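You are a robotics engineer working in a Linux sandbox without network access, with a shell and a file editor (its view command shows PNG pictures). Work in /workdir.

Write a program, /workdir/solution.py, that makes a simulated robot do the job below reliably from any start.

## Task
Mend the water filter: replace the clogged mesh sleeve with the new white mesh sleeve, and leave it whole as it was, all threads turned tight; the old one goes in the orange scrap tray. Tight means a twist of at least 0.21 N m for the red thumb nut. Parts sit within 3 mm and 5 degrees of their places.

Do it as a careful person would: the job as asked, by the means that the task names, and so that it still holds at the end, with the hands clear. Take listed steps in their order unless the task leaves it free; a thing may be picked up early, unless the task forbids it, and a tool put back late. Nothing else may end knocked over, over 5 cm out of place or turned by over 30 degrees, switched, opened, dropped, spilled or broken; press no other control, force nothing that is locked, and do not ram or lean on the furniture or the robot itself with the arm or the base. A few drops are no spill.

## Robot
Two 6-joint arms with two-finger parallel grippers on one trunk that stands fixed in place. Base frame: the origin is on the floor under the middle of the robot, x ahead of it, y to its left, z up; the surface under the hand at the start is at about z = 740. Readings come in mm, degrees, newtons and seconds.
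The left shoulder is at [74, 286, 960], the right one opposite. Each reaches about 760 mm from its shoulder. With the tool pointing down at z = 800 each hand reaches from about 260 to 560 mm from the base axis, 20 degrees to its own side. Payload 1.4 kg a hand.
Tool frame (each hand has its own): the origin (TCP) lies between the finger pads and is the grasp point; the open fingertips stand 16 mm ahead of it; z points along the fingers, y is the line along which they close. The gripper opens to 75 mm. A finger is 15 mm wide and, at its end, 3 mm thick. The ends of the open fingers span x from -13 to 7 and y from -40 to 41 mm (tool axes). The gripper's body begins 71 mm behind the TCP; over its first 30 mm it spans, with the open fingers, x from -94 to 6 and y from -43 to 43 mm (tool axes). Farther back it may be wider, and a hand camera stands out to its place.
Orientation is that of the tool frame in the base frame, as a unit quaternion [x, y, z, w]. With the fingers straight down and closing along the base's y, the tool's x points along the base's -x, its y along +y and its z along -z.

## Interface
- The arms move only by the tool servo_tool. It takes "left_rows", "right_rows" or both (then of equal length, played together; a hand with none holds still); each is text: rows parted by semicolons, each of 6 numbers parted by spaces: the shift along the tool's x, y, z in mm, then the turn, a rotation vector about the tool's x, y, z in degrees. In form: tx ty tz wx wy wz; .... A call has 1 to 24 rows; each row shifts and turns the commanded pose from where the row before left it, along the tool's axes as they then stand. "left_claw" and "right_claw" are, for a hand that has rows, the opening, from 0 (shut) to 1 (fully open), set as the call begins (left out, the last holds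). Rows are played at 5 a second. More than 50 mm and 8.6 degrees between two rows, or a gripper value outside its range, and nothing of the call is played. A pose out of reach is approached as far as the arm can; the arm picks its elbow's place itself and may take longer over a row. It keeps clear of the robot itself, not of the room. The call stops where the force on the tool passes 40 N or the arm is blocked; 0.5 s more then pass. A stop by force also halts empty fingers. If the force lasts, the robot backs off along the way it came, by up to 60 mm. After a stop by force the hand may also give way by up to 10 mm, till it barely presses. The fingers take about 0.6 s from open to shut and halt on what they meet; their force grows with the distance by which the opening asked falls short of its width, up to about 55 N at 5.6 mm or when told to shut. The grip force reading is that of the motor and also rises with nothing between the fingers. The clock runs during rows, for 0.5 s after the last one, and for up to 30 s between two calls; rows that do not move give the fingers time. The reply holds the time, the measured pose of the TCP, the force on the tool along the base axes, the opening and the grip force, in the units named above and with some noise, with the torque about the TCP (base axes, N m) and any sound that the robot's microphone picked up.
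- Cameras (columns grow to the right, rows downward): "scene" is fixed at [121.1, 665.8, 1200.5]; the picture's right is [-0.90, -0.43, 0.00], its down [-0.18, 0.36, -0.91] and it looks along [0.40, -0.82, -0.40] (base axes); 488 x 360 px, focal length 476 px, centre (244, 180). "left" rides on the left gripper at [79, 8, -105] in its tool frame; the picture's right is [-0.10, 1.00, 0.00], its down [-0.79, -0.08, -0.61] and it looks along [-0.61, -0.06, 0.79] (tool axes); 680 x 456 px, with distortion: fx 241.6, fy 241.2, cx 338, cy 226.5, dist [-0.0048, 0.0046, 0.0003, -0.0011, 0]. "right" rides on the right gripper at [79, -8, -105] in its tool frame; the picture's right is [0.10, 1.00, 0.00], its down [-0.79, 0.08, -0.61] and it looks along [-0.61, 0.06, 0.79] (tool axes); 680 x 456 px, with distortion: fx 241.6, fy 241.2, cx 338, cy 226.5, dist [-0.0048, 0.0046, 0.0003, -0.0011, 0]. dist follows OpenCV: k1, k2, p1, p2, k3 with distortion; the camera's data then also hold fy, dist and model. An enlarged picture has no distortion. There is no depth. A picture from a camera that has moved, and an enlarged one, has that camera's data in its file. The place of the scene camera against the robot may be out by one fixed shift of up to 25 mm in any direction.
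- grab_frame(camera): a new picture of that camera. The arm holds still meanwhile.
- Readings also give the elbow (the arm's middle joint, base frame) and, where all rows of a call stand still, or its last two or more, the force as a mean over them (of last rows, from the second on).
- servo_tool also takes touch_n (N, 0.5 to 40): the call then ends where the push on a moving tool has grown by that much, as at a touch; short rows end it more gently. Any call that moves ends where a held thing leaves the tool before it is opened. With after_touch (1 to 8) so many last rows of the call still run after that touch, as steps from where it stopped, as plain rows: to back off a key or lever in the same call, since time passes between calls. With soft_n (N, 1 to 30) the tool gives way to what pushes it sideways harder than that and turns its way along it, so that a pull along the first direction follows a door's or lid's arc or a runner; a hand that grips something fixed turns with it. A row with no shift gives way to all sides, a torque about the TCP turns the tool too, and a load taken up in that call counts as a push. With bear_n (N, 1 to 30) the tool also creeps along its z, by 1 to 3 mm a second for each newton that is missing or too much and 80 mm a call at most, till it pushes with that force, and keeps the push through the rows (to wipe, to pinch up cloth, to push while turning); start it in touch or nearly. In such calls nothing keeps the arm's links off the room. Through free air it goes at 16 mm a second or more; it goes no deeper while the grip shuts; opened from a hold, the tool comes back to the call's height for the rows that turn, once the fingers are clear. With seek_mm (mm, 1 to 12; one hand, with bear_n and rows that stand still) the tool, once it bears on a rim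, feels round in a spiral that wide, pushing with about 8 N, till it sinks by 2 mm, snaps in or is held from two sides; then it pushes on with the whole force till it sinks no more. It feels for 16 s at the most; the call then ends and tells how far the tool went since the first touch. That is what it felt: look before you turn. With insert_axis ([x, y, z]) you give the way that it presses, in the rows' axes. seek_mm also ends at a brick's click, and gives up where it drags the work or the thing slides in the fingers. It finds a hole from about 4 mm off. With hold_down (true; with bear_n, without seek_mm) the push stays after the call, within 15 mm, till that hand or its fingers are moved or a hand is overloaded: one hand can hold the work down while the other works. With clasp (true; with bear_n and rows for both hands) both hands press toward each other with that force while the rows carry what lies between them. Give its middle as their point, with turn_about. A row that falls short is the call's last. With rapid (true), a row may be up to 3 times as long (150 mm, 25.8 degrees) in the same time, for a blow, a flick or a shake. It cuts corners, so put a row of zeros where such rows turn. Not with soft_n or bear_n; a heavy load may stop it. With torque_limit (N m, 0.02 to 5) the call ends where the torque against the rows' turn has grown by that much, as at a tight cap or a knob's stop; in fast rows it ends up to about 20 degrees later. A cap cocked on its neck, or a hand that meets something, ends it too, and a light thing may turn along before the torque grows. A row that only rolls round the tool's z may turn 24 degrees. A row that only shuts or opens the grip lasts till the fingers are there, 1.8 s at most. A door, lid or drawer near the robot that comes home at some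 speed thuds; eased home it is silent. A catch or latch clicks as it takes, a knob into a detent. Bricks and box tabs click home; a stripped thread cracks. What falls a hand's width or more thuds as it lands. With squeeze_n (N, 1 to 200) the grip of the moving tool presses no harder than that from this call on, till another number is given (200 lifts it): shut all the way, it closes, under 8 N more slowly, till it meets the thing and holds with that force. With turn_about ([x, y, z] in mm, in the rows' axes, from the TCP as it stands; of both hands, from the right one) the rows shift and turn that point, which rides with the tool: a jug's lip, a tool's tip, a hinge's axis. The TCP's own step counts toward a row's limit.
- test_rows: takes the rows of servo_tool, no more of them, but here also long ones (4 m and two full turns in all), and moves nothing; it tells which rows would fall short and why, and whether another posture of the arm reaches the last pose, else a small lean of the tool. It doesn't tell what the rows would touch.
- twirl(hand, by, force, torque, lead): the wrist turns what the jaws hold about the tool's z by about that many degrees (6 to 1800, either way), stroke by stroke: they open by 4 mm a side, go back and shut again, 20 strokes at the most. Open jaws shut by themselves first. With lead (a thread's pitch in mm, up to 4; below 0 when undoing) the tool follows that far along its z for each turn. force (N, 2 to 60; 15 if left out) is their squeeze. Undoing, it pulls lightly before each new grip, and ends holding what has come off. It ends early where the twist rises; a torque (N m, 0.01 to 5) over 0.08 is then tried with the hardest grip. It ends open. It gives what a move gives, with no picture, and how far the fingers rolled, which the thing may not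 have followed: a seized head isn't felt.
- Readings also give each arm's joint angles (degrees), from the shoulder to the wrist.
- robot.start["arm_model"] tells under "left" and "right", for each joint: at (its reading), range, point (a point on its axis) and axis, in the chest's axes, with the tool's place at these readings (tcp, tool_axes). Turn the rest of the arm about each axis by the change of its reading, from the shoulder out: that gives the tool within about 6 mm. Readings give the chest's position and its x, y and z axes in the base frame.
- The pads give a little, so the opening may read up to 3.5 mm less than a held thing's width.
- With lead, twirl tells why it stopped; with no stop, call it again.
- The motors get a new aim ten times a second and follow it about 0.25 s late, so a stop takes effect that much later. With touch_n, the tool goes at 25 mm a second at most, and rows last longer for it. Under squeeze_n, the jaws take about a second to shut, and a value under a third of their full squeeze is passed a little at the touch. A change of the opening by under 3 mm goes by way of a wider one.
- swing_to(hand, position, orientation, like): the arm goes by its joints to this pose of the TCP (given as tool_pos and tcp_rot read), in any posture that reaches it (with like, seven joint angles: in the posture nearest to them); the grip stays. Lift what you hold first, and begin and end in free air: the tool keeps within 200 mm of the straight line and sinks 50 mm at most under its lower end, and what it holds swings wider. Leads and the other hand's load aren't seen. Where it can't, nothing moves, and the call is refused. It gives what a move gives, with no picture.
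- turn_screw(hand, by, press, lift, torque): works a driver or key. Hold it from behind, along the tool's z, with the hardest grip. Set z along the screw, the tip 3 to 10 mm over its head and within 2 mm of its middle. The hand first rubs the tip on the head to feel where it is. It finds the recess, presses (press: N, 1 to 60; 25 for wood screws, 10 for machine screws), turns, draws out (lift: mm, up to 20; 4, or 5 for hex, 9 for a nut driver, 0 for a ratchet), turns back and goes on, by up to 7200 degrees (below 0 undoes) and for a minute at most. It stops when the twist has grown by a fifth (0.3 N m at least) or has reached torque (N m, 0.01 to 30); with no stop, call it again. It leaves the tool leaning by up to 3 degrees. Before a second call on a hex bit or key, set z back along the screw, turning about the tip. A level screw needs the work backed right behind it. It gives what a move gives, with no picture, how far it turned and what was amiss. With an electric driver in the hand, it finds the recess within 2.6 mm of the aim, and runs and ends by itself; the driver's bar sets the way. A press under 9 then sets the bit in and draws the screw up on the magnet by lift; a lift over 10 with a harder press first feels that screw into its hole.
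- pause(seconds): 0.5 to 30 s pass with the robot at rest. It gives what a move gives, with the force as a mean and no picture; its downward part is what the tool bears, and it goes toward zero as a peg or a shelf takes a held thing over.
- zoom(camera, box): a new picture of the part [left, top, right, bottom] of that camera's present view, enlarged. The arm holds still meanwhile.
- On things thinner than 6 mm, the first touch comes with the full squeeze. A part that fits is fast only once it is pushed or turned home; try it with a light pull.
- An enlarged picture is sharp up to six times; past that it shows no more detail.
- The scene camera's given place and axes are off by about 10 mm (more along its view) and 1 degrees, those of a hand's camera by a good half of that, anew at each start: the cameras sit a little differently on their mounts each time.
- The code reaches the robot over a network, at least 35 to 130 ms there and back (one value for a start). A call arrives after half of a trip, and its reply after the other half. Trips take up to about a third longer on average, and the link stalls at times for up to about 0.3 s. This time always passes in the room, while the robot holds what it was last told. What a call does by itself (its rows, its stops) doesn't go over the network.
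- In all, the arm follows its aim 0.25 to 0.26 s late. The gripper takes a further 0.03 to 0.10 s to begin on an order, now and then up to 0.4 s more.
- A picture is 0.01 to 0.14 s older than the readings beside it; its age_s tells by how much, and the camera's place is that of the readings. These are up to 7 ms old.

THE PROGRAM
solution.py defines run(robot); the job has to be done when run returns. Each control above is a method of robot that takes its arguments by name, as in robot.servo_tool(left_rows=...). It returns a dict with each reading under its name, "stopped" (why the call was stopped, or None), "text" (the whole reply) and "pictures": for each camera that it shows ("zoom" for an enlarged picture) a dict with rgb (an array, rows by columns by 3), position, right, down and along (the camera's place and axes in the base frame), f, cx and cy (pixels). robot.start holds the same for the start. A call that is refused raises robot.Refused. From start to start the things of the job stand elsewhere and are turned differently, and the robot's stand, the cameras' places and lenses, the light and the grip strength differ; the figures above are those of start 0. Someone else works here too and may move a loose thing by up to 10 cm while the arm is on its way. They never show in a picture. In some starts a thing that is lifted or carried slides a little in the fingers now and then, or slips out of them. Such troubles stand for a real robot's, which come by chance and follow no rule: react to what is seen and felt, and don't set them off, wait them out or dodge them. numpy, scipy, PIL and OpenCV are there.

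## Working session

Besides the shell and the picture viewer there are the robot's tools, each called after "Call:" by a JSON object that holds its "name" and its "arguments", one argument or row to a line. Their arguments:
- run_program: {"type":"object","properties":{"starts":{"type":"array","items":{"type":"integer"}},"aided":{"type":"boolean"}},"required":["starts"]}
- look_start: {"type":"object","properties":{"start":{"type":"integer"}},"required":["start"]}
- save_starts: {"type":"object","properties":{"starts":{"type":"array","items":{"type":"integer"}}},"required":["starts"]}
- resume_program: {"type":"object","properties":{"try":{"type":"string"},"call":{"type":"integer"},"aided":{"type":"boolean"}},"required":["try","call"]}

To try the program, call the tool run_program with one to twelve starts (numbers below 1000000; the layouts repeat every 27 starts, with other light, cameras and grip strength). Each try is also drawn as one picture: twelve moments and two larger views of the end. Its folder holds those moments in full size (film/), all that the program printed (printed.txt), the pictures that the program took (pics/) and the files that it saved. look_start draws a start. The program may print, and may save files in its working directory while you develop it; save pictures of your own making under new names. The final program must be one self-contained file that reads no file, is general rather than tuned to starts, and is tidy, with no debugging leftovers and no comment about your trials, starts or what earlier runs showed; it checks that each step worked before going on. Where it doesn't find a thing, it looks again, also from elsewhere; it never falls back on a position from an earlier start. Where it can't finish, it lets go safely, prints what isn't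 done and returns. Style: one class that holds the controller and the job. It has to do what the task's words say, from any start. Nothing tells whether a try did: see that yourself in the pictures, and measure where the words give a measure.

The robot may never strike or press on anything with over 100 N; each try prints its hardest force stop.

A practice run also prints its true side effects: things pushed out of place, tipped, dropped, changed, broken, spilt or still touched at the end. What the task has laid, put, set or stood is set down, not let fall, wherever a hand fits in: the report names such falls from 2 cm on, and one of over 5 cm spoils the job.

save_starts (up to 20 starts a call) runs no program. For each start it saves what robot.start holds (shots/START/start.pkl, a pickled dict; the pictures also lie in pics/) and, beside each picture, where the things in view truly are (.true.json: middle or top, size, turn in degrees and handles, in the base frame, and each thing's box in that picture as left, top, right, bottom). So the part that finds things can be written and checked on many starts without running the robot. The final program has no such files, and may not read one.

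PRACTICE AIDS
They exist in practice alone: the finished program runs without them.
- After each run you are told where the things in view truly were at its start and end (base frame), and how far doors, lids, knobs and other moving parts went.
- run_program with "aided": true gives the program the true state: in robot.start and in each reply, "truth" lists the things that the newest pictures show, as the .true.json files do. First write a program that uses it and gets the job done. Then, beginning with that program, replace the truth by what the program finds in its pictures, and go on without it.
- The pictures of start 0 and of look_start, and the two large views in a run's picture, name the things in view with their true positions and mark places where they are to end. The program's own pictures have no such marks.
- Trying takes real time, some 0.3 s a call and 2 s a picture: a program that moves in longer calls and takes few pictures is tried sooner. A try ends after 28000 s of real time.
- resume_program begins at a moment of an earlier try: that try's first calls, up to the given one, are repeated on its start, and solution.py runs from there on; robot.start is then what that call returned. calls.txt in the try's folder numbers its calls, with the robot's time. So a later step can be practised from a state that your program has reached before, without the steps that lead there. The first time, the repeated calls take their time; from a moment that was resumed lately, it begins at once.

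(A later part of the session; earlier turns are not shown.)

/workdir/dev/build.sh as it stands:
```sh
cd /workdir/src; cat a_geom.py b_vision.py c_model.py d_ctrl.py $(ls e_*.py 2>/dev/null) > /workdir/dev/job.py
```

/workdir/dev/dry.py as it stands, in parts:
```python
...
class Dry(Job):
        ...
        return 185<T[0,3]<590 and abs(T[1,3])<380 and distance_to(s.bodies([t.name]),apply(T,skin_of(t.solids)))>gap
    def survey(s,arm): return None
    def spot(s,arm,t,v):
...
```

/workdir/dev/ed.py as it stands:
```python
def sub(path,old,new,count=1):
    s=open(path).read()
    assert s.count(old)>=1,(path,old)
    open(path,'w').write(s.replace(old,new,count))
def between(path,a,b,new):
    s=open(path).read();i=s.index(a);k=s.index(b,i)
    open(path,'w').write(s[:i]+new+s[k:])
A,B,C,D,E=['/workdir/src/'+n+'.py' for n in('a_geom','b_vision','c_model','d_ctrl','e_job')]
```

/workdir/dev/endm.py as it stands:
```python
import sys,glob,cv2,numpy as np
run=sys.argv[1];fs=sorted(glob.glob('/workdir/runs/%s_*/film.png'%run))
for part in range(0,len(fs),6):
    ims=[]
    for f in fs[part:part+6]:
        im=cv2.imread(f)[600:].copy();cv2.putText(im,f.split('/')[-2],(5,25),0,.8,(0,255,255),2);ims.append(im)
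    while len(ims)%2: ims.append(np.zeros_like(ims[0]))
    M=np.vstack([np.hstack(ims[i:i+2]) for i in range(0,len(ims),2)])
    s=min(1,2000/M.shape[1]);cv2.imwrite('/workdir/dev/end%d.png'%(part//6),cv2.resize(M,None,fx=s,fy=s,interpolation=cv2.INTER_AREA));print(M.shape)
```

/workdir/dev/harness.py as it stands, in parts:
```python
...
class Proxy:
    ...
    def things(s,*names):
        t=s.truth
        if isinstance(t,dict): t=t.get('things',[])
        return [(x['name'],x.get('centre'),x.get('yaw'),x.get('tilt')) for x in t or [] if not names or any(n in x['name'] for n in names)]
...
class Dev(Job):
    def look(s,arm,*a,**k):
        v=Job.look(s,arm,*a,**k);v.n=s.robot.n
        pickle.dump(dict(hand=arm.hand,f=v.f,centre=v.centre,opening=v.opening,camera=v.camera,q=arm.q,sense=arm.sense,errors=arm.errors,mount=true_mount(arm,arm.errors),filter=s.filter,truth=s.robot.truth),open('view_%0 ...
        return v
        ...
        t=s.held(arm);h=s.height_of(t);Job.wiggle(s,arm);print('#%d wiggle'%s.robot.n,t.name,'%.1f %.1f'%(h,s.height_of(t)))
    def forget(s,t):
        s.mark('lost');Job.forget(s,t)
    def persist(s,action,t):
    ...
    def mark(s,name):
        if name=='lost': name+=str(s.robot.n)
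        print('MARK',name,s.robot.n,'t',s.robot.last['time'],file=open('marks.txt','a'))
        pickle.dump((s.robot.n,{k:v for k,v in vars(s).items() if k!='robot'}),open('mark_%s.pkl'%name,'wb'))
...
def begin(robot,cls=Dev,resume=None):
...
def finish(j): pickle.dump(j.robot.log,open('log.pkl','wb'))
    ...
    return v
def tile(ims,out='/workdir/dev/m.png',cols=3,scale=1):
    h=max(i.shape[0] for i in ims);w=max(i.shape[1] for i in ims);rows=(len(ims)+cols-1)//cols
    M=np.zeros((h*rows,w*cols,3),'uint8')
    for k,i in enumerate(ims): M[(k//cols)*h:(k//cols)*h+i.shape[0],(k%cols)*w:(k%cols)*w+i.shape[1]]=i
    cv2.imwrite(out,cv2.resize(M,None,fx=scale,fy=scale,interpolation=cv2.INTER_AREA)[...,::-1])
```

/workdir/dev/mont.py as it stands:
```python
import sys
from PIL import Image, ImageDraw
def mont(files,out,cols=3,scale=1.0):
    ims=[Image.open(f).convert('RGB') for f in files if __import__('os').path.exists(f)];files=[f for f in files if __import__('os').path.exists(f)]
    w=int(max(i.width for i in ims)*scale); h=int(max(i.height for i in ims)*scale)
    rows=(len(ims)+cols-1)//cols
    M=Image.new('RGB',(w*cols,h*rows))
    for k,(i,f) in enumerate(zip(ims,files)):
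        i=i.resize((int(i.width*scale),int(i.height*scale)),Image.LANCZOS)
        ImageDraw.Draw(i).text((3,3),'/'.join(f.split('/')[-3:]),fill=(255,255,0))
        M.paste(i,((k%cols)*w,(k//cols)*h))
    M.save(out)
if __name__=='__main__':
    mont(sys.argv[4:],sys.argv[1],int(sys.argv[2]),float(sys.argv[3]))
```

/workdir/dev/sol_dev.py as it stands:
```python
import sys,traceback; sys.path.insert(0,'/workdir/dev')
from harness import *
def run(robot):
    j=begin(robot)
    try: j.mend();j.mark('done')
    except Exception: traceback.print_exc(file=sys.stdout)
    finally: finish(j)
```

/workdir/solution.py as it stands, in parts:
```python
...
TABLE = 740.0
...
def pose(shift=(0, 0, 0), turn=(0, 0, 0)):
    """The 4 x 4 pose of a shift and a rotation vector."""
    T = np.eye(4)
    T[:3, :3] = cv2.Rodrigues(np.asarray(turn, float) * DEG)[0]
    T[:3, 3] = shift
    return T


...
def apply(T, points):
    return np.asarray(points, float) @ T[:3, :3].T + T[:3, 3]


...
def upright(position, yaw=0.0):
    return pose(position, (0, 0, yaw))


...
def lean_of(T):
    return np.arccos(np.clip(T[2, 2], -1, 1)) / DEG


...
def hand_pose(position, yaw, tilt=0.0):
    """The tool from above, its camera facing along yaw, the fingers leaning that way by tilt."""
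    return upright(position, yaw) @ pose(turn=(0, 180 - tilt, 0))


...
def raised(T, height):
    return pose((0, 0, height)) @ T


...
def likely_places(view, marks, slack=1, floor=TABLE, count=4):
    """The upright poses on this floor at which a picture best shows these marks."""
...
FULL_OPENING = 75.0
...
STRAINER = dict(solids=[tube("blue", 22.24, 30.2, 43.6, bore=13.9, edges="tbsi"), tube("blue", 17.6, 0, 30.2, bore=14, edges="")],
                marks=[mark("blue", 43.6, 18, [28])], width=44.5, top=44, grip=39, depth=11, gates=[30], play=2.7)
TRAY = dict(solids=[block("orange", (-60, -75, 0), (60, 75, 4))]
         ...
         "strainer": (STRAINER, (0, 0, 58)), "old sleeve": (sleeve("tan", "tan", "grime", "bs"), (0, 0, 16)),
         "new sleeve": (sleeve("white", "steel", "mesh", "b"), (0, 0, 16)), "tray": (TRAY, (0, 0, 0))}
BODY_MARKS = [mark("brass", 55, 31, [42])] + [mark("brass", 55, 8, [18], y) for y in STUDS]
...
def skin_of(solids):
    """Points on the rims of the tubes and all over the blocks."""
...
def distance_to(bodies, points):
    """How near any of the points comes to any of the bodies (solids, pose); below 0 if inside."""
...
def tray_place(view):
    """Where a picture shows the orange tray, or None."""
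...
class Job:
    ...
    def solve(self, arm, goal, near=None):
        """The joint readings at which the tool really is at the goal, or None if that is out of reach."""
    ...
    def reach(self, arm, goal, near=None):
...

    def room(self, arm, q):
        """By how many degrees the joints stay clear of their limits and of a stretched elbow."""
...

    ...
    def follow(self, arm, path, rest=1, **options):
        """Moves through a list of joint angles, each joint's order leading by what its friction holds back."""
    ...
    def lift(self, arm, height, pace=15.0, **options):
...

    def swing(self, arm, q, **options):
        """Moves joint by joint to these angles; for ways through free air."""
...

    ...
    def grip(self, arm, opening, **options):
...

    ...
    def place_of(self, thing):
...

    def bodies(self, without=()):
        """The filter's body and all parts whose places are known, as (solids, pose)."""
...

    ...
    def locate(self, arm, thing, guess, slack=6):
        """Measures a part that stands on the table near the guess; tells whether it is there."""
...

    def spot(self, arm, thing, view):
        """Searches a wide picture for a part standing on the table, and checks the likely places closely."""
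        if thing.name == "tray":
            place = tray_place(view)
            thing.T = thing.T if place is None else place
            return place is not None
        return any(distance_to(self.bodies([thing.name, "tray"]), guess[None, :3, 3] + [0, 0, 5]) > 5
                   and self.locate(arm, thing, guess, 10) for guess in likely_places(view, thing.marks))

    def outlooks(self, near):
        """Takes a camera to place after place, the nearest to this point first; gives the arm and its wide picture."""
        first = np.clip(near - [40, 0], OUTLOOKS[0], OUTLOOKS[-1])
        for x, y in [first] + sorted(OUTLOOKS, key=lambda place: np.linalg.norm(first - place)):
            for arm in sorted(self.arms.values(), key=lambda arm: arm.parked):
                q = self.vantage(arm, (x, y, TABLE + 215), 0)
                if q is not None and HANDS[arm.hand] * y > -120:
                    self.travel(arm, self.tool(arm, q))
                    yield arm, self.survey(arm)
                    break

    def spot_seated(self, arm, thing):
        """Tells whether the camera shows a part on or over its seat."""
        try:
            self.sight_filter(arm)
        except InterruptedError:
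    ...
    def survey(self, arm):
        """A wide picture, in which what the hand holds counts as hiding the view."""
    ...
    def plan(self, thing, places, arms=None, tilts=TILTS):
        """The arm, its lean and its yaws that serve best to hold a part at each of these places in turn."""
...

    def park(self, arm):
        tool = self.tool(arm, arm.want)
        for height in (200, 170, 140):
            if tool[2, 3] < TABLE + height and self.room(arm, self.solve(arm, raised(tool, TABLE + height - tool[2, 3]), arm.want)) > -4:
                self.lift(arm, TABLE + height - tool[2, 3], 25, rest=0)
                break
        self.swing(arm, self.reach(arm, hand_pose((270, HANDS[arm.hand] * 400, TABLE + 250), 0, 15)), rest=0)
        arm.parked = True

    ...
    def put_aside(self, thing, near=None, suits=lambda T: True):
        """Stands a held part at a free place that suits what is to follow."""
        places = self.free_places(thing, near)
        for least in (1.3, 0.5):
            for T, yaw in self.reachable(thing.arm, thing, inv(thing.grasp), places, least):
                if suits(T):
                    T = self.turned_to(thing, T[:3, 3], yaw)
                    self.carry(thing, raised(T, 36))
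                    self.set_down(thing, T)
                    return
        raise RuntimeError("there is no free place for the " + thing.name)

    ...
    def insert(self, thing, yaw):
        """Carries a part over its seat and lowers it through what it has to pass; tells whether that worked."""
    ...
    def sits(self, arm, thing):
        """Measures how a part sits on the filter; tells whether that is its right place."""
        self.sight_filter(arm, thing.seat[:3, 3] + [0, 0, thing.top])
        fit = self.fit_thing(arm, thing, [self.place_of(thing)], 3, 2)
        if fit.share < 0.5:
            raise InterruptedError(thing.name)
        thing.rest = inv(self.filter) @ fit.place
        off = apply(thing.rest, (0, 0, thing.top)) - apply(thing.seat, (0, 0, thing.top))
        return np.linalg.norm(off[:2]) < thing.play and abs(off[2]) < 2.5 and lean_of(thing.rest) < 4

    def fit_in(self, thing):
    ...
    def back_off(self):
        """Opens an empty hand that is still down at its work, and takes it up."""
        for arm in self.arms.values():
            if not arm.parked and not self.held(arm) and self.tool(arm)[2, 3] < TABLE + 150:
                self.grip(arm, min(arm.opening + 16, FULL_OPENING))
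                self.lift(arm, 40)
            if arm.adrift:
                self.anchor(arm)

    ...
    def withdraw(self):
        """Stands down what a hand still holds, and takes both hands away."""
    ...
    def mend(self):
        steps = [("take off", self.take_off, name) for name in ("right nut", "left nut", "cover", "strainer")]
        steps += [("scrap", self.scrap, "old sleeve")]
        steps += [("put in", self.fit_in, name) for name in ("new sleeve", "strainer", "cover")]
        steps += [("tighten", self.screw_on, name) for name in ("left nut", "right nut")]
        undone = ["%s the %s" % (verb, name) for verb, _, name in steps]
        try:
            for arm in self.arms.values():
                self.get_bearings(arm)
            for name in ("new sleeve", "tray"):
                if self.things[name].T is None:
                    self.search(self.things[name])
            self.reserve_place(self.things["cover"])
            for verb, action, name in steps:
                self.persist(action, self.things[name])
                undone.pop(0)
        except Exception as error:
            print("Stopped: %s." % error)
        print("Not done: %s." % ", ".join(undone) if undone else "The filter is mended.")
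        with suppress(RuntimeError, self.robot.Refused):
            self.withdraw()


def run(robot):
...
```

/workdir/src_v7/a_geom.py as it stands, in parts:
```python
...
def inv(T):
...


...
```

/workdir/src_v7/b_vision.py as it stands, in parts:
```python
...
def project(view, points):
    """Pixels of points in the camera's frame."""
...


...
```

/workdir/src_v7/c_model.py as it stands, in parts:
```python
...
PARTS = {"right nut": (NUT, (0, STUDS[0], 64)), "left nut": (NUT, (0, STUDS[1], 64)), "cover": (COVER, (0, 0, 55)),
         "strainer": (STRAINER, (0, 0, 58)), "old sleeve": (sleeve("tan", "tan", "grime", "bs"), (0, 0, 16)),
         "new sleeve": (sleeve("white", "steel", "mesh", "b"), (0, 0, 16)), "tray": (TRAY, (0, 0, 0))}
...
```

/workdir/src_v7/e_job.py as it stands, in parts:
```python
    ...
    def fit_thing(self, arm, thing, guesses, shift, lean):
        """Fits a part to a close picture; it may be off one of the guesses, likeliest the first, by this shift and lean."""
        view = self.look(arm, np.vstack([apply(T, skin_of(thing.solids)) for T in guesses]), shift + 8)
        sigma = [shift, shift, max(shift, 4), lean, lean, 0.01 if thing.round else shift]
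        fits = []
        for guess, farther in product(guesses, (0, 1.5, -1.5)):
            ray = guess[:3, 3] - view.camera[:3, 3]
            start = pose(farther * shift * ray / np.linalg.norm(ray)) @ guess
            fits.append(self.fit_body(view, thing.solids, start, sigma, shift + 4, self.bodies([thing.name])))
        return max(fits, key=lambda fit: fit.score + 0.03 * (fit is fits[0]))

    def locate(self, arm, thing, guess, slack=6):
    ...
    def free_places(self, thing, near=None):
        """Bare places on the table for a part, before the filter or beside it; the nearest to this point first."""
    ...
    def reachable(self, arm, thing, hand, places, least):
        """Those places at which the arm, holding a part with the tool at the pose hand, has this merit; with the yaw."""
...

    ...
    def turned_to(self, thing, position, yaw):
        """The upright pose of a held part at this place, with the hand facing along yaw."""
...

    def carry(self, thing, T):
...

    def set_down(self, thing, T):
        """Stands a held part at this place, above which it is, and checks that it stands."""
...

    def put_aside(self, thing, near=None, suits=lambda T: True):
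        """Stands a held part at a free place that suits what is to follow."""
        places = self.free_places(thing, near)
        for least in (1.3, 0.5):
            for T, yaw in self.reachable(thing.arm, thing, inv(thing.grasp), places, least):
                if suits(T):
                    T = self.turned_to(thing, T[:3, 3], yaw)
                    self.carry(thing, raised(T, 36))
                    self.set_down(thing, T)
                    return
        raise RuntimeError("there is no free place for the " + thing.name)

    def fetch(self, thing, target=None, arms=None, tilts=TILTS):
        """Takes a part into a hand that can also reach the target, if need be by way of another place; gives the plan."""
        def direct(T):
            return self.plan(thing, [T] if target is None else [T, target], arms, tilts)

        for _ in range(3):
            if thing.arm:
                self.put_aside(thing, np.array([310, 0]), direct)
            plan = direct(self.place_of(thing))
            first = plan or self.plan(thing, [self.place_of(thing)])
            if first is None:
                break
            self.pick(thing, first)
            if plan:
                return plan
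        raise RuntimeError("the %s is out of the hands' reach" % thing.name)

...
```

```bash
cd /workdir; PYTHONPATH=dev python3 - <<'E'
from ed import *
between(E,'    def park(self, arm):','        self.swing(arm, self.reach(arm, hand_pose((270','''    def rise(self, arm, ways):
        """Lifts the hand by the first of these ways that is within its reach."""
        tool = self.tool(arm, arm.want)
        for way in ways:
            if way > 0 and self.room(arm, self.solve(arm, raised(tool, way), arm.want)) > -4:
                self.lift(arm, way, 20)
                return

    def park(self, arm):
        self.rise(arm, TABLE + np.array([200, 170, 140]) - self.tool(arm, arm.want)[2, 3])
''')
sub(E,'''                self.grip(arm, min(arm.opening + 16, FULL_OPENING))
                self.lift(arm, 40)
''','''                self.grip(arm, min(arm.opening + 16, FULL_OPENING))
                self.rise(arm, (40, 30, 20, 10))
''')
between(E,'    def spot(self, arm, thing, view):','    def outlooks(','''    def spot(self, arm, thing, view):
        """Searches a wide picture for the tray, or for a part standing on the table."""
        if thing.name == "tray":
            place = tray_place(view)
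            thing.T = thing.T if place is None else place
            return place is not None
        return self.confirm(arm, thing, likely_places(view, thing.marks))

    def confirm(self, arm, thing, guesses):
        """Looks closely for a part at each of these places that is not taken by another."""
        others = self.bodies([thing.name, "tray"])
        return any(distance_to(others, guess[None, :3, 3] + [0, 0, 5]) > 5 and self.locate(arm, thing, guess, 10)
                   for guess in guesses)

    def review(self, arm):
        """Looks over the table for parts that have been moved meanwhile."""
        view = self.survey(arm)
        for thing in self.things.values():
            if thing.T is not None and thing.name != "tray":
                guesses = [(np.linalg.norm((T - thing.T)[:2, 3]), T) for T in likely_places(view, thing.marks)]
                if all(way > 20 for way, _ in guesses):
                    self.confirm(arm, thing, [T for way, T in guesses if way < 120])

''')
sub(E,'''        """Stands a held part at a free place that suits what is to follow."""
''','''        """Stands a held part at a free place that suits what is to follow."""
        self.review(thing.arm)
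''')
sub(E,'''        return np.linalg.norm(off[:2]) < thing.play and abs(off[2]) < 2.5 and lean_of(thing.rest) < 4
''','''        centred = np.linalg.norm(off[:2]) < thing.play
        # Each further try keeps less of a margin to what is allowed.
        thing.play = min(thing.play + 0.25, 2.9)
        return centred and abs(off[2]) < 2.5 and lean_of(thing.rest) < 4
''')
sub(C,'gates=[30], play=2.7','gates=[30], play=2.2')
between(E,'''            for verb, action, name in steps:
                self.persist''','''        except Exception as error:''','''            for verb, action, name in steps:
                try:
                    self.persist(action, self.things[name])
                    undone.remove("%s the %s" % (verb, name))
                except RuntimeError:
                    # Once the old sleeve is out, the filter can be put together wherever that has got to.
                    if verb != "scrap" or self.things[name].rest is not None:
                        raise
                    self.withdraw()
''')
E
bash dev/build.sh
cat > dev/sol_drop.py <<'E'
import sys,traceback,os; sys.path.insert(0,'/workdir/dev')
from harness import *
class Drop(Dev):
    def pick(s,t,plan):
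        seated=t.rest is not None
        Dev.pick(s,t,plan)
        done=vars(s).setdefault('dropped',set())
        if not seated and t.name not in done:
            done.add(t.name);arm=plan.arm
            h=s.rng.choice([10,25,45])
            s.lift(arm,h,10);P=s.place_of(t)
            s.robot.servo_tool(**{arm.hand+'_rows':'0 0 0 0 0 0;0 0 0 0 0 0',arm.hand+'_claw':min((t.width+5)/75,1)})
            v=s.look(arm,apply(upright((*P[:2,3],TABLE)),skin_of(t.solids)),45)
            print('#%d DROPPED'%s.robot.n,t.name,'from %.0f'%(P[2,3]-TABLE))
            cv2.imwrite('drop_%s.png'%t.name.replace(' ',''),v.rgb[...,::-1])
            s.grip(arm,0)
    def search(s,t):
        s.n_search=getattr(s,'n_search',0)+1
        if s.n_search>7: raise KeyError('enough')
        Dev.search(s,t)
    def review(s,arm):
        t=s.things['new sleeve'];s.nr=getattr(s,'nr',0)+1
        if s.nr in(1,3): t.T=pose((*s.rng.uniform(-60,60,2),0))@t.T
        b={n:t.T[:2,3].copy() for n,t in s.things.items() if t.T is not None};n=s.robot.n
        Dev.review(s,arm)
        print('#%d review %d calls'%(n,s.robot.n-n),[(k,b[k].round(),s.things[k].T[:2,3].round()) for k in b if np.abs(b[k]-s.things[k].T[:2,3]).max()>.1],'FAKED'*(s.nr in(1,3)))
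def run(robot):
    j=begin(robot,Drop);j.rng=np.random.default_rng(int(os.getcwd().split('start')[-1]))
    try: j.mend();j.mark('done')
    except Exception: traceback.print_exc(file=sys.stdout)
    finally: finish(j)
E
cp dev/sol_drop.py solution.py
```

```text
(no output)
```

Call:
{"name": "run_program", "arguments": {
  "starts": [136,138,141,145]
}}

```text
start 136: the program ran to its end; ended at 724 s after 460 calls; force stops 0; side effects: none; picture: runs/024_start136/film.png
truly, at the start (base frame, mm): 
truly, at the end (base frame, mm): 
#81 review 2 calls [('new sleeve', array([ 386., -174.]), array([ 432., -123.]))] FAKED
#137 review 1 calls [] 
#158 review 2 calls [('new sleeve', array([ 386., -138.]), array([ 434., -121.]))] FAKED
#181 review 1 calls [] 
#230 DROPPED new sleeve from 26
#242 SLID new sleeve [ 1.48 -2.21 11.42] 17.4
#243 ERROR the new sleeve has swung in the fingers
#243 review 1 calls [] 
#250 SLID new sleeve [ -4.58   1.96 -18.59] 61.2
The new sleeve is not where it should be; looking for it.
The new sleeve is not where it should be; looking for it.
The new sleeve is not where it should be; looking for it.
The new sleeve is not where it should be; looking for it.
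The new sleeve is not where it should be; looking for it.
The new sleeve is not where it should be; looking for it.
Stopped: the new sleeve has swung in the fingers.
Not done: put in the new sleeve, put in the strainer, put in the cover, tighten the left nut, tighten the right nut.

start 138: the program ran to its end; ended at 936 s after 686 calls; force stops 0; side effects: none; picture: runs/024_start138/film.png
truly, at the start (base frame, mm): 
truly, at the end (base frame, mm): 
#80 review 1 calls [] FAKED
#137 review 1 calls [] 
#158 review 1 calls [] FAKED
#180 review 5 calls [('new sleeve', array([256.,  41.]), array([242., -46.]))] 
#234 DROPPED new sleeve from 62
The new sleeve is not where it should be; looking for it.
The new sleeve is not where it should be; looking for it.
The new sleeve is not where it should be; looking for it.
The new sleeve is not where it should be; looking for it.
The new sleeve is not where it should be; looking for it.
The new sleeve is not where it should be; looking for it.
The new sleeve is not where it should be; looking for it.
Stopped: the new sleeve would not go where it belongs.
Not done: put in the new sleeve, put in the strainer, put in the cover, tighten the left nut, tighten the right nut.

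start 141: the program ran to its end; ended at 887 s after 641 calls; force stops 0; side effects: none; picture: runs/024_start141/film.png
truly, at the start (base frame, mm): 
truly, at the end (base frame, mm): 
#78 review 1 calls [] FAKED
#132 review 1 calls [] 
#154 review 1 calls [] FAKED
#177 review 2 calls [('new sleeve', array([ 230., -190.]), array([ 262., -212.]))] 
#227 DROPPED new sleeve from 26
The new sleeve is not where it should be; looking for it.
The new sleeve is not where it should be; looking for it.
The strainer is not where it should be; looking for it.
#316 DROPPED strainer from 41
The strainer is not where it should be; looking for it.
The strainer is not where it should be; looking for it.
Stopped: 'enough'.
Not done: put in the strainer, put in the cover, tighten the left nut, tighten the right nut.

start 145: the program ran to its end; ended at 799 s after 559 calls; force stops 0; side effects: none; picture: runs/024_start145/film.png
truly, at the start (base frame, mm): 
truly, at the end (base frame, mm): 
#82 review 1 calls [] FAKED
#133 review 1 calls [] 
#154 review 1 calls [] FAKED
#176 SLID strainer [-3.42  0.39  1.88] 0.5
#176 review 1 calls [] 
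The new sleeve is not where it should be; looking for it.
#238 DROPPED new sleeve from 64
The new sleeve is not where it should be; looking for it.
The new sleeve is not where it should be; looking for it.
The new sleeve is not where it should be; looking for it.
The new sleeve is not where it should be; looking for it.
The new sleeve is not where it should be; looking for it.
The new sleeve is not where it should be; looking for it.
Stopped: the new sleeve would not go where it belongs.
Not done: put in the new sleeve, put in the strainer, put in the cover, tighten the left nut, tighten the right nut.
```

```bash
cd /workdir; cp dev/good_023.py solution.py; python3 dev/mont.py dev/m.png 3 0.8 runs/024_*/drop_*.png; python3 dev/endm.py 024; grep "new sleeve" runs/024_start138/fits.txt | awk 'NR>20' | awk '$4>0.5' | head -50
```

```text
(800, 2560, 3)
231 new sleeve* 0.67 lean 0.8 d [-2.8  0.8  0.1] at [240.2 -47.3 759.5] yaw 0.0
297 new sleeve 0.80 lean 1.3 d [ 1.7 -3.1 -2.9] at [379.4  63.3 784.7] yaw 3.3
297 new sleeve 0.55 lean 1.4 d [ 2.  -3.3 -3. ] at [379.9  67.7 780.7] yaw 3.3
297 new sleeve 0.81 lean 1.1 d [ 1.4 -3.  -2.9] at [378.8  58.8 788.6] yaw 3.3
385 new sleeve 0.74 lean 1.3 d [ 1.8 -3.1 -2.8] at [379.7  62.3 783.6] yaw 3.3
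385 new sleeve 0.52 lean 1.2 d [ 1.9 -3.2 -3. ] at [380.1  66.8 779.5] yaw 3.3
385 new sleeve 0.70 lean 1.3 d [ 1.5 -3.  -2.8] at [379.2  57.9 787.5] yaw 3.3
474 new sleeve 0.70 lean 1.3 d [ 1.8 -3.1 -2.8] at [379.8  62.4 783.5] yaw 3.3
474 new sleeve 0.55 lean 1.4 d [ 2.  -3.3 -3. ] at [380.2  66.8 779.4] yaw 3.3
474 new sleeve 0.74 lean 1.2 d [ 1.5 -3.  -2.7] at [379.3  58.  787.4] yaw 3.3
506 new sleeve 0.54 lean 0.3 d [2.  0.1 4.1] at [552.  194.5 733.3] yaw -0.0
561 new sleeve 0.67 lean 1.3 d [ 1.7 -3.1 -2.8] at [380.2  62.2 783.2] yaw 3.2
561 new sleeve 0.67 lean 1.4 d [ 2.  -3.  -2.8] at [380.7  66.8 779.3] yaw 3.2
561 new sleeve 0.71 lean 1.1 d [ 1.4 -3.  -2.8] at [379.6  57.7 787.1] yaw 3.2
595 new sleeve 0.54 lean 0.2 d [2.  0.7 4.5] at [551.9 194.1 733.7] yaw -0.0
649 new sleeve 0.77 lean 1.3 d [ 1.8 -3.1 -2.8] at [380.   61.8 783.2] yaw 3.3
649 new sleeve 0.74 lean 1.2 d [ 1.5 -3.  -2.8] at [379.5  57.4 787.2] yaw 3.3
674 new sleeve 0.62 lean 1.6 d [-5.  -0.4 -2.5] at [370.1  62.7 785.5] yaw 3.3
674 new sleeve 0.60 lean 0.6 d [-4.4 -0.3 -2.4] at [367.2  63.1 790.4] yaw 3.3
```

View /workdir/dev/m.png

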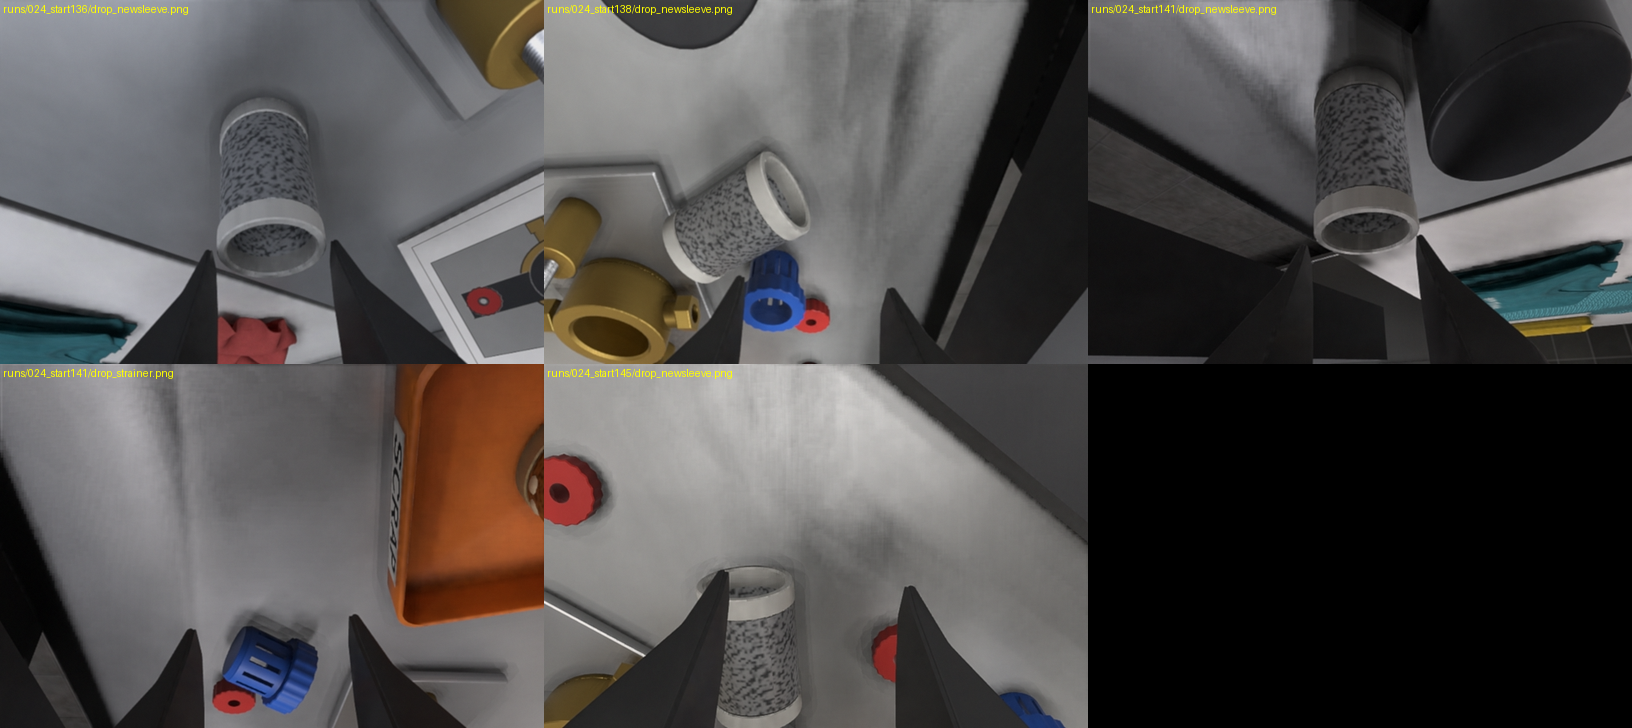

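View /workdir/dev/end0.png

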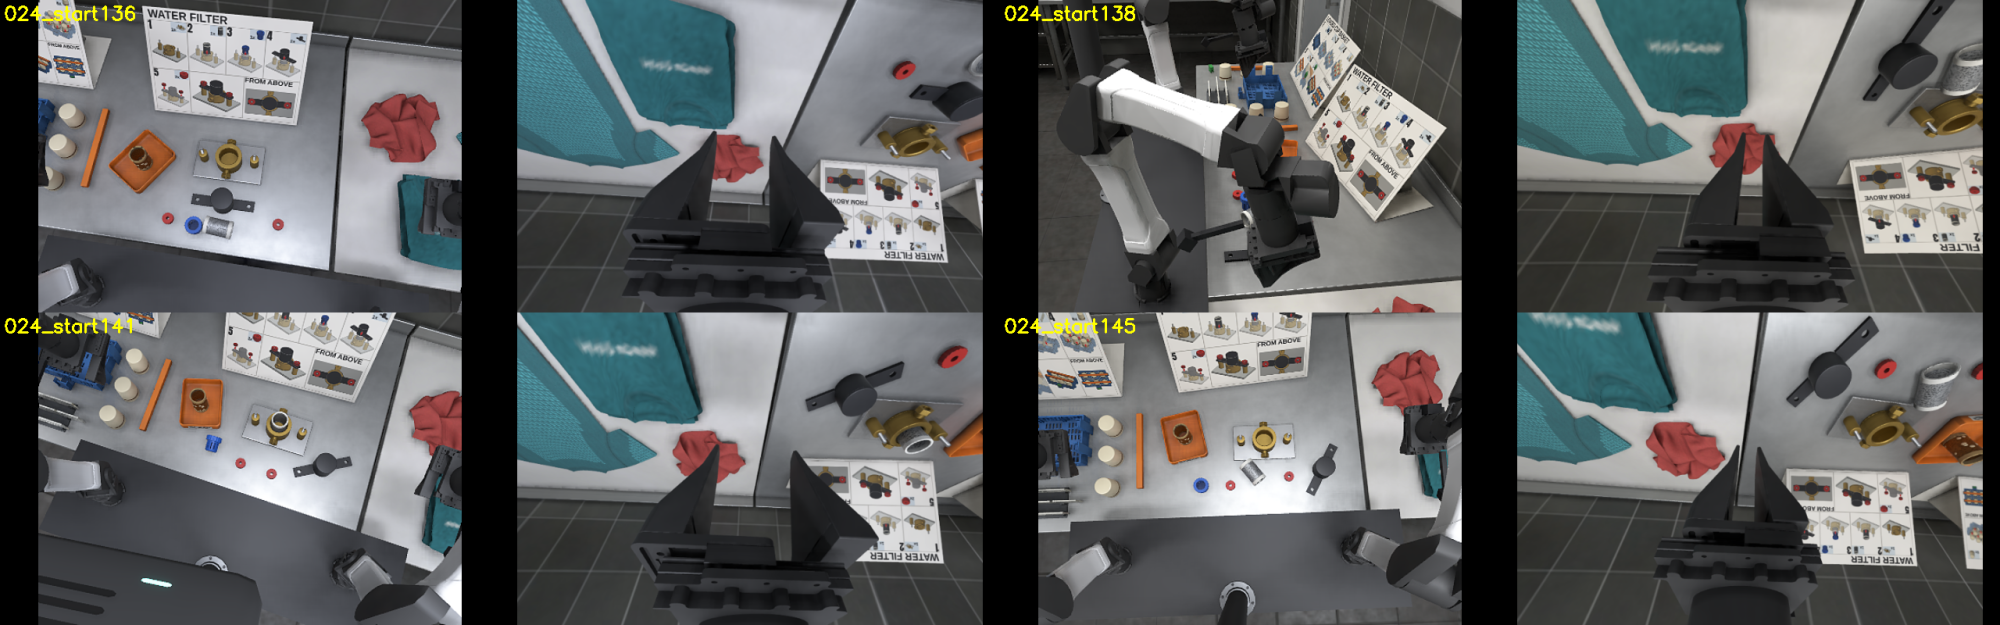

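```bash
cd /workdir; r=runs/024_start138; ls $r | grep -E "fit_(297|385)"; python3 dev/mont.py dev/m.png 3 0.9 $r/fit_297_1.jpg $r/view_081.png $r/view_138.png $r/view_159.png runs/024_start145/view_083.png runs/024_start145/view_155.png; cat dev/t6.py | head -40
```

```text
fit_297_1.jpg
fit_297_10.jpg
fit_297_11.jpg
fit_297_12.jpg
fit_297_13.jpg
fit_297_14.jpg
fit_297_15.jpg
fit_297_16.jpg
fit_297_17.jpg
fit_297_18.jpg
fit_297_2.jpg
fit_297_3.jpg
fit_297_4.jpg
fit_297_5.jpg
fit_297_6.jpg
fit_297_7.jpg
fit_297_8.jpg
fit_297_9.jpg
fit_385_1.jpg
fit_385_10.jpg
fit_385_11.jpg
fit_385_12.jpg
fit_385_13.jpg
fit_385_14.jpg
fit_385_15.jpg
fit_385_16.jpg
fit_385_17.jpg
fit_385_18.jpg
fit_385_2.jpg
fit_385_3.jpg
fit_385_4.jpg
fit_385_5.jpg
fit_385_6.jpg
fit_385_7.jpg
fit_385_8.jpg
fit_385_9.jpg
from harness import *
import glob
def state(run,name):
    j=Dev.__new__(Dev);vars(j).update(pickle.load(open('/workdir/runs/%s/mark_%s.pkl'%(run,name),'rb'))[1]);return j
if __name__=='__main__':
  for s in(0,2,12,20,3,10,7,26):
    j=state('017_start%d'%s,'cal');print(s,j.filter[:3,3],j.things['new sleeve'].T[:3,3],j.things['tray'].T[:3,3])
    for n in('right nut','left nut'):
        t=j.things[n];(low,high),a=j.nut_plan(t);print('  ',n,a.hand,round(low),round(high),[round(j.room(a,j.solve(a,raised(j.grasp_pose(t,j.place_of(t),low,15),z)))) for z in(0,25,55,70,90)],[round(j.room(a,j.solve(a,raised(j.grasp_pose(t,j.place_of(t),(low+high)/2,15),z)))) for z in(0,25,55,70,90,130)])
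  print(a.limits)
```

View /workdir/dev/m.png

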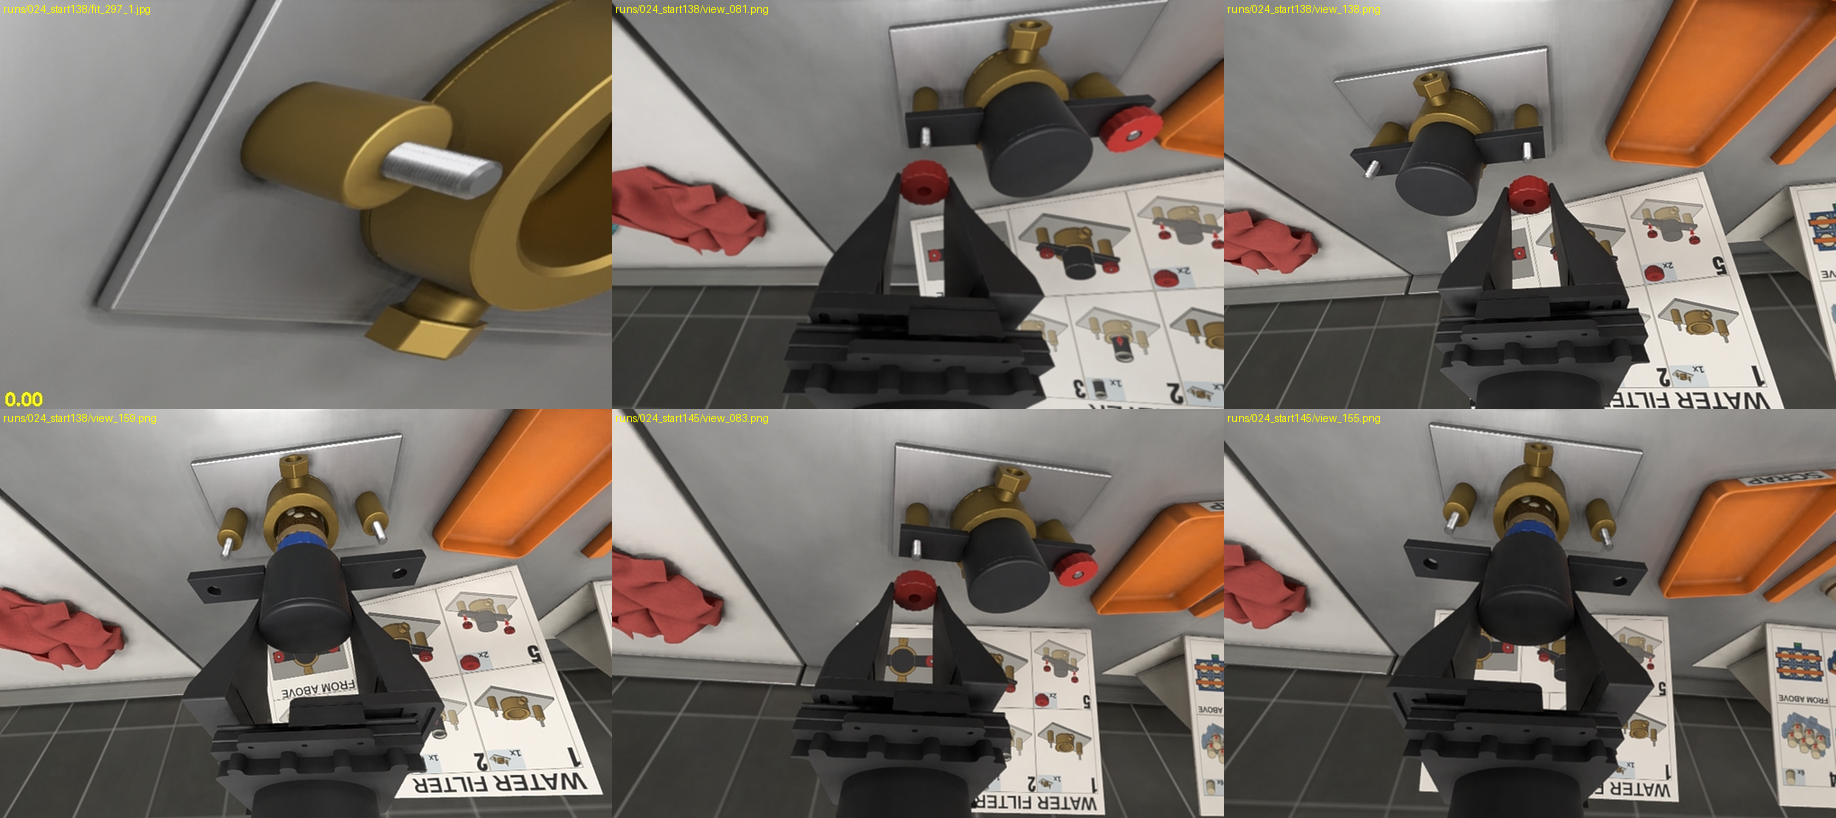

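```bash
cd /workdir; PYTHONPATH=dev python3 - <<'E'
from ed import *
between(E,'    def review(self, arm):','    def outlooks(','''    def review(self, arm):
        """Looks over the table below the hand; tells whether a part has been moved there meanwhile."""
        view, changed = self.survey(arm), False
        for thing in self.things.values():
            if thing.T is not None and thing.name != "tray":
                guesses = [(np.linalg.norm((T - thing.T)[:2, 3]), T) for T in likely_places(view, thing.marks)]
                if all(way > 20 for way, _ in guesses):
                    changed |= self.confirm(arm, thing, [T for way, T in guesses if way < 120])
        return changed

''')
between(E,'    def put_aside(self','    def fetch(','''    def put_aside(self, thing, near=None, suits=lambda T: True):
        """Stands a held part at a free place that suits what is to follow."""
        for last in (False, False, True):
            places = self.free_places(thing, near)
            found = next((self.turned_to(thing, T[:3, 3], yaw) for least in (1.3, 0.5)
                          for T, yaw in self.reachable(thing.arm, thing, inv(thing.grasp), places, least) if suits(T)), None)
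            if found is None:
                raise RuntimeError("there is no free place for the " + thing.name)
            self.carry(thing, raised(found, 78))
            if last or not self.review(thing.arm):
                return self.set_down(thing, found)

''')
sub(E,'''        return max(fits, key=lambda fit: fit.score + 0.03 * (fit is fits[0]))
''','''        fit = max(fits, key=lambda fit: fit.score + 0.03 * (fit is fits[0]))
        pixels = project(view, apply(fit.T, skin_of(thing.solids)))
        if ((pixels > 0) & (pixels < view.size)).all(1).mean() < 0.7:
            fit.share = fit.score = 0.0
        return fit
''')
E
bash dev/build.sh
cat > dev/t20.py <<'E'
# how much of the fitted part lay in the picture, over the fits of earlier runs
import re,glob,sys
from harness import *
low=[]
for f in sorted(glob.glob('/workdir/runs/02[12]*/fits.txt')):
    run=f.split('/')[-2];seen=set()
    for l in open(f):
        m=re.match(r'(\d+) ([a-z ]+?)(\*?) (\S+) lean.* at \[(.*)\] yaw (\S+)',l)
        if m and m[2]!='filter' and float(m[4])>.55 and int(m[1]) not in seen:
            n=int(m[1]);seen.add(n);v=Bag(**pickle.load(open('/workdir/runs/%s/view_%03d.pkl'%(run,n),'rb')))
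            T=upright(np.array(m[5].split(),float),float(m[6]));px=project(v,apply(inv(v.camera)@T,skin_of(PARTS[m[2]][0]['solids'])))
            low.append((((px>0)&(px<[680,456])).all(1).mean(),run,n,m[2]))
print(len(low));[print(x) for x in sorted(low)[:12]]
E
cd dev; OMP_NUM_THREADS=1 python3 t20.py; sed -i 's/    def survey(s,arm): return None/    def survey(s,arm): return None\n    def review(s,arm): return False/' dry.py; (OMP_NUM_THREADS=1 timeout 560 python3 dry.py 0 9 > d1.txt &  OMP_NUM_THREADS=1 timeout 560 python3 dry.py 9 18 > d2.txt; wait); cut -c1-170 d1.txt d2.txt
```

```text
1359
(np.float64(0.4375), '021_start127', 18, 'new sleeve')
(np.float64(0.7604166666666666), '021_start106', 18, 'new sleeve')
(np.float64(0.9818181818181818), '021_start113', 312, 'cover')
(np.float64(1.0), '021_start103', 19, 'new sleeve')
(np.float64(1.0), '021_start103', 97, 'right nut')
(np.float64(1.0), '021_start103', 101, 'right nut')
(np.float64(1.0), '021_start103', 107, 'right nut')
(np.float64(1.0), '021_start103', 158, 'right nut')
(np.float64(1.0), '021_start103', 172, 'right nut')
(np.float64(1.0), '021_start103', 176, 'right nut')
(np.float64(1.0), '021_start103', 182, 'right nut')
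(np.float64(1.0), '021_start103', 183, 'right nut')
0 020_start19 F[385.  15.] yaw 0 S[ 272. -123.] ok rt 0.8 room 2.8 calls 217 new s:r-10 Nl15:220 Nr15:225
1 020_start1 F[446.  44.] yaw -2 S[ 431. -123.] ok rt 1.2 room 2.8 calls 219 new s:l25 new s:r25 strai:l-25 Nl15:220 Nr15:225
2 020_start5 F[ 437. -106.] yaw -0 S[577. -68.] ok rt 0.9 room 3.6 calls 212 old s:l25 new s:r35 new s:l25 Nr15:225 Nr15:225
3 020_start14 F[385.   8.] yaw -2 S[ 290. -226.] ok rt 0.9 room 5.7 calls 223 Nl15:220 Nr15:220
4 020_start15 F[ 491. -112.] yaw -1 S[ 372. -153.] ok rt 0.9 room 1.7 calls 212 old s:l35 Nr15:200 Nr15:225
5 020_start16 F[385.  19.] yaw -3 S[492. -79.] ok rt 1.0 room 3.9 calls 220 new s:r25 Nl15:220 Nr15:225
6 020_start17 F[442.  57.] yaw -4 S[ 377. -117.] ok rt 0.9 room 3.9 calls 212 new s:l25 new s:r25 Nl15:220 Nr15:225
7 020_start18 F[389. -31.] yaw 2 S[ 364. -212.] ok rt 1.2 room 5.8 calls 225 Nl15:220 Nr15:220
8 020_start22 F[484.  69.] yaw 3 S[ 403. -123.] ok rt 0.8 room 5.2 calls 219 new s:l25 new s:l35 Nl15:220 right:r22 Nr22:155
9 020_start23 F[454. -70.] yaw 3 S[ 530. -238.] ok rt 1.1 room 0.8 calls 221 strai:r-25 Nl15:225 Nr15:220
10 020_start24 F[384. -47.] yaw -4 S[ 322. -239.] ok rt 0.7 room 5.8 calls 217 Nl15:220 Nr15:220
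11 020_start25 F[440.  64.] yaw 0 S[305. -44.] ok rt 0.9 room 4.3 calls 215 new s:l35 cover:l-10 Nl15:220 Nr15:220
12 017_start0 F[ 516. -107.] yaw 3 S[ 415. -204.] ok rt 0.7 room -0.4 calls 230 old s:l35 Nr15:195 Nr15:220
13 017_start2 F[ 493. -113.] yaw 2 S[ 518. -295.] ok rt 0.7 room 3.0 calls 222 old s:l35 Nr15:160 Nr15:220
14 017_start12 F[483.  70.] yaw 2 S[ 423. -106.] ok rt 0.8 room 6.5 calls 224 new s:l25 new s:r35 Nl15:220 right:l22 Nl22:125
15 017_start20 F[496.  52.] yaw -2 S[ 477. -190.] ok rt 0.9 room 2.6 calls 224 new s:r35 new s:r35 Nl15:220 right:r22 right:r22 Nr22:155
16 017_start3 F[376.  65.] yaw 3 S[241. -46.] ok rt 1.3 room -2.0 calls 217 new s:l-10 Nl15:225 Nr15:225
17 017_start10 F[380. -82.] yaw -2 S[216. -52.] ok rt 0.7 room 3.7 calls 215 old s:l25 new s:r-10 Nr15:225 Nr15:225
```

```bash
cd /workdir; PYTHONPATH=dev python3 - <<'E'
from ed import *
sub('/workdir/dev/harness.py','''    def forget(s,t):''','''    def review(s,arm):
        b={n:t.T[:2,3].copy() for n,t in s.things.items() if t.T is not None};n=s.robot.n
        out=Job.review(s,arm)
        if s.robot.n-n>1: print('#%d review %d calls'%(n,s.robot.n-n),[(k,b[k].round(),s.things[k].T[:2,3].round()) for k in b if np.abs(b[k]-s.things[k].T[:2,3]).max()>.1],file=sys.stdout if out else open('marks.txt','a'))
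        return out
    def forget(s,t):''')
E
cp dev/sol_dev.py solution.py
```

```text
(no output)
```

Call:
{"name": "run_program", "arguments": {
  "starts": [159,160,161,162,163,164,165,166,167,168,169,170]
}}

```text
start 159: the program ran to its end; ended at 1093 s after 542 calls; force stops 0; side effects: none; picture: runs/025_start159/film.png
truly, at the start (base frame, mm): 
truly, at the end (base frame, mm): 
The cover is not where it should be; looking for it.
The cover is not where it should be; looking for it.
The cover is not where it should be; looking for it.
#361 SLID cover [-2.34  0.36  9.58] 3.8
The filter is mended.

start 160: the program ran to its end; ended at 929 s after 454 calls; force stops 0; side effects: none; picture: runs/025_start160/film.png
truly, at the start (base frame, mm): 
truly, at the end (base frame, mm): 
#410 wiggle right nut 15.0 9.8
The filter is mended.

start 161: the program ran to its end; ended at 934 s after 445 calls; force stops 0; side effects: none; picture: runs/025_start161/film.png
truly, at the start (base frame, mm): 
truly, at the end (base frame, mm): 
The filter is mended.

start 162: the program ran to its end; ended at 991 s after 543 calls; force stops 0; side effects: none; picture: runs/025_start162/film.png
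truly, at the start (base frame, mm): 
truly, at the end (base frame, mm): 
The filter is mended.

start 163: the program ran to its end; ended at 876 s after 445 calls; force stops 0; side effects: none; picture: runs/025_start163/film.png
truly, at the start (base frame, mm): 
truly, at the end (base frame, mm): 
#232 SLID new sleeve [ 1.9   0.17 -3.91] 1.9
The filter is mended.

start 164: the program ran to its end; ended at 918 s after 468 calls; force stops 0; side effects: none; picture: runs/025_start164/film.png
truly, at the start (base frame, mm): 
truly, at the end (base frame, mm): 
The filter is mended.

start 165: the program ran to its end; ended at 936 s after 452 calls; force stops 0; side effects: none; picture: runs/025_start165/film.png
truly, at the start (base frame, mm): 
truly, at the end (base frame, mm): 
The filter is mended.

start 166: the program ran to its end; ended at 943 s after 448 calls; force stops 0; side effects: none; picture: runs/025_start166/film.png
truly, at the start (base frame, mm): 
truly, at the end (base frame, mm): 
#167 SLID cover [ 8.96 -2.04 13.12] 24.7
#300 SLID cover [ 5.19 -0.01 19.88] 0.2
The filter is mended.

start 167: the program ran to its end; ended at 964 s after 470 calls; force stops 0; side effects: none; picture: runs/025_start167/film.png
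truly, at the start (base frame, mm): 
truly, at the end (base frame, mm): 
#186 review 2 calls [('left nut', array([360.,  88.]), array([358.,  84.]))]
#425 wiggle right nut 16.4 11.2
The filter is mended.

start 168: the program ran to its end; ended at 918 s after 447 calls; force stops 0; side effects: none; picture: runs/025_start168/film.png
truly, at the start (base frame, mm): 
truly, at the end (base frame, mm): 
The filter is mended.

start 169: the program ran to its end; ended at 926 s after 470 calls; force stops 0; side effects: none; picture: runs/025_start169/film.png
truly, at the start (base frame, mm): 
truly, at the end (base frame, mm): 
#182 review 2 calls [('left nut', array([268., -46.]), array([268., -55.]))]
#189 review 2 calls [('left nut', array([268., -55.]), array([268., -54.]))]
The filter is mended.

start 170: the program ran to its end; ended at 940 s after 453 calls; force stops 0; side effects: none; picture: runs/025_start170/film.png
truly, at the start (base frame, mm): 
truly, at the end (base frame, mm): 
The filter is mended.
```

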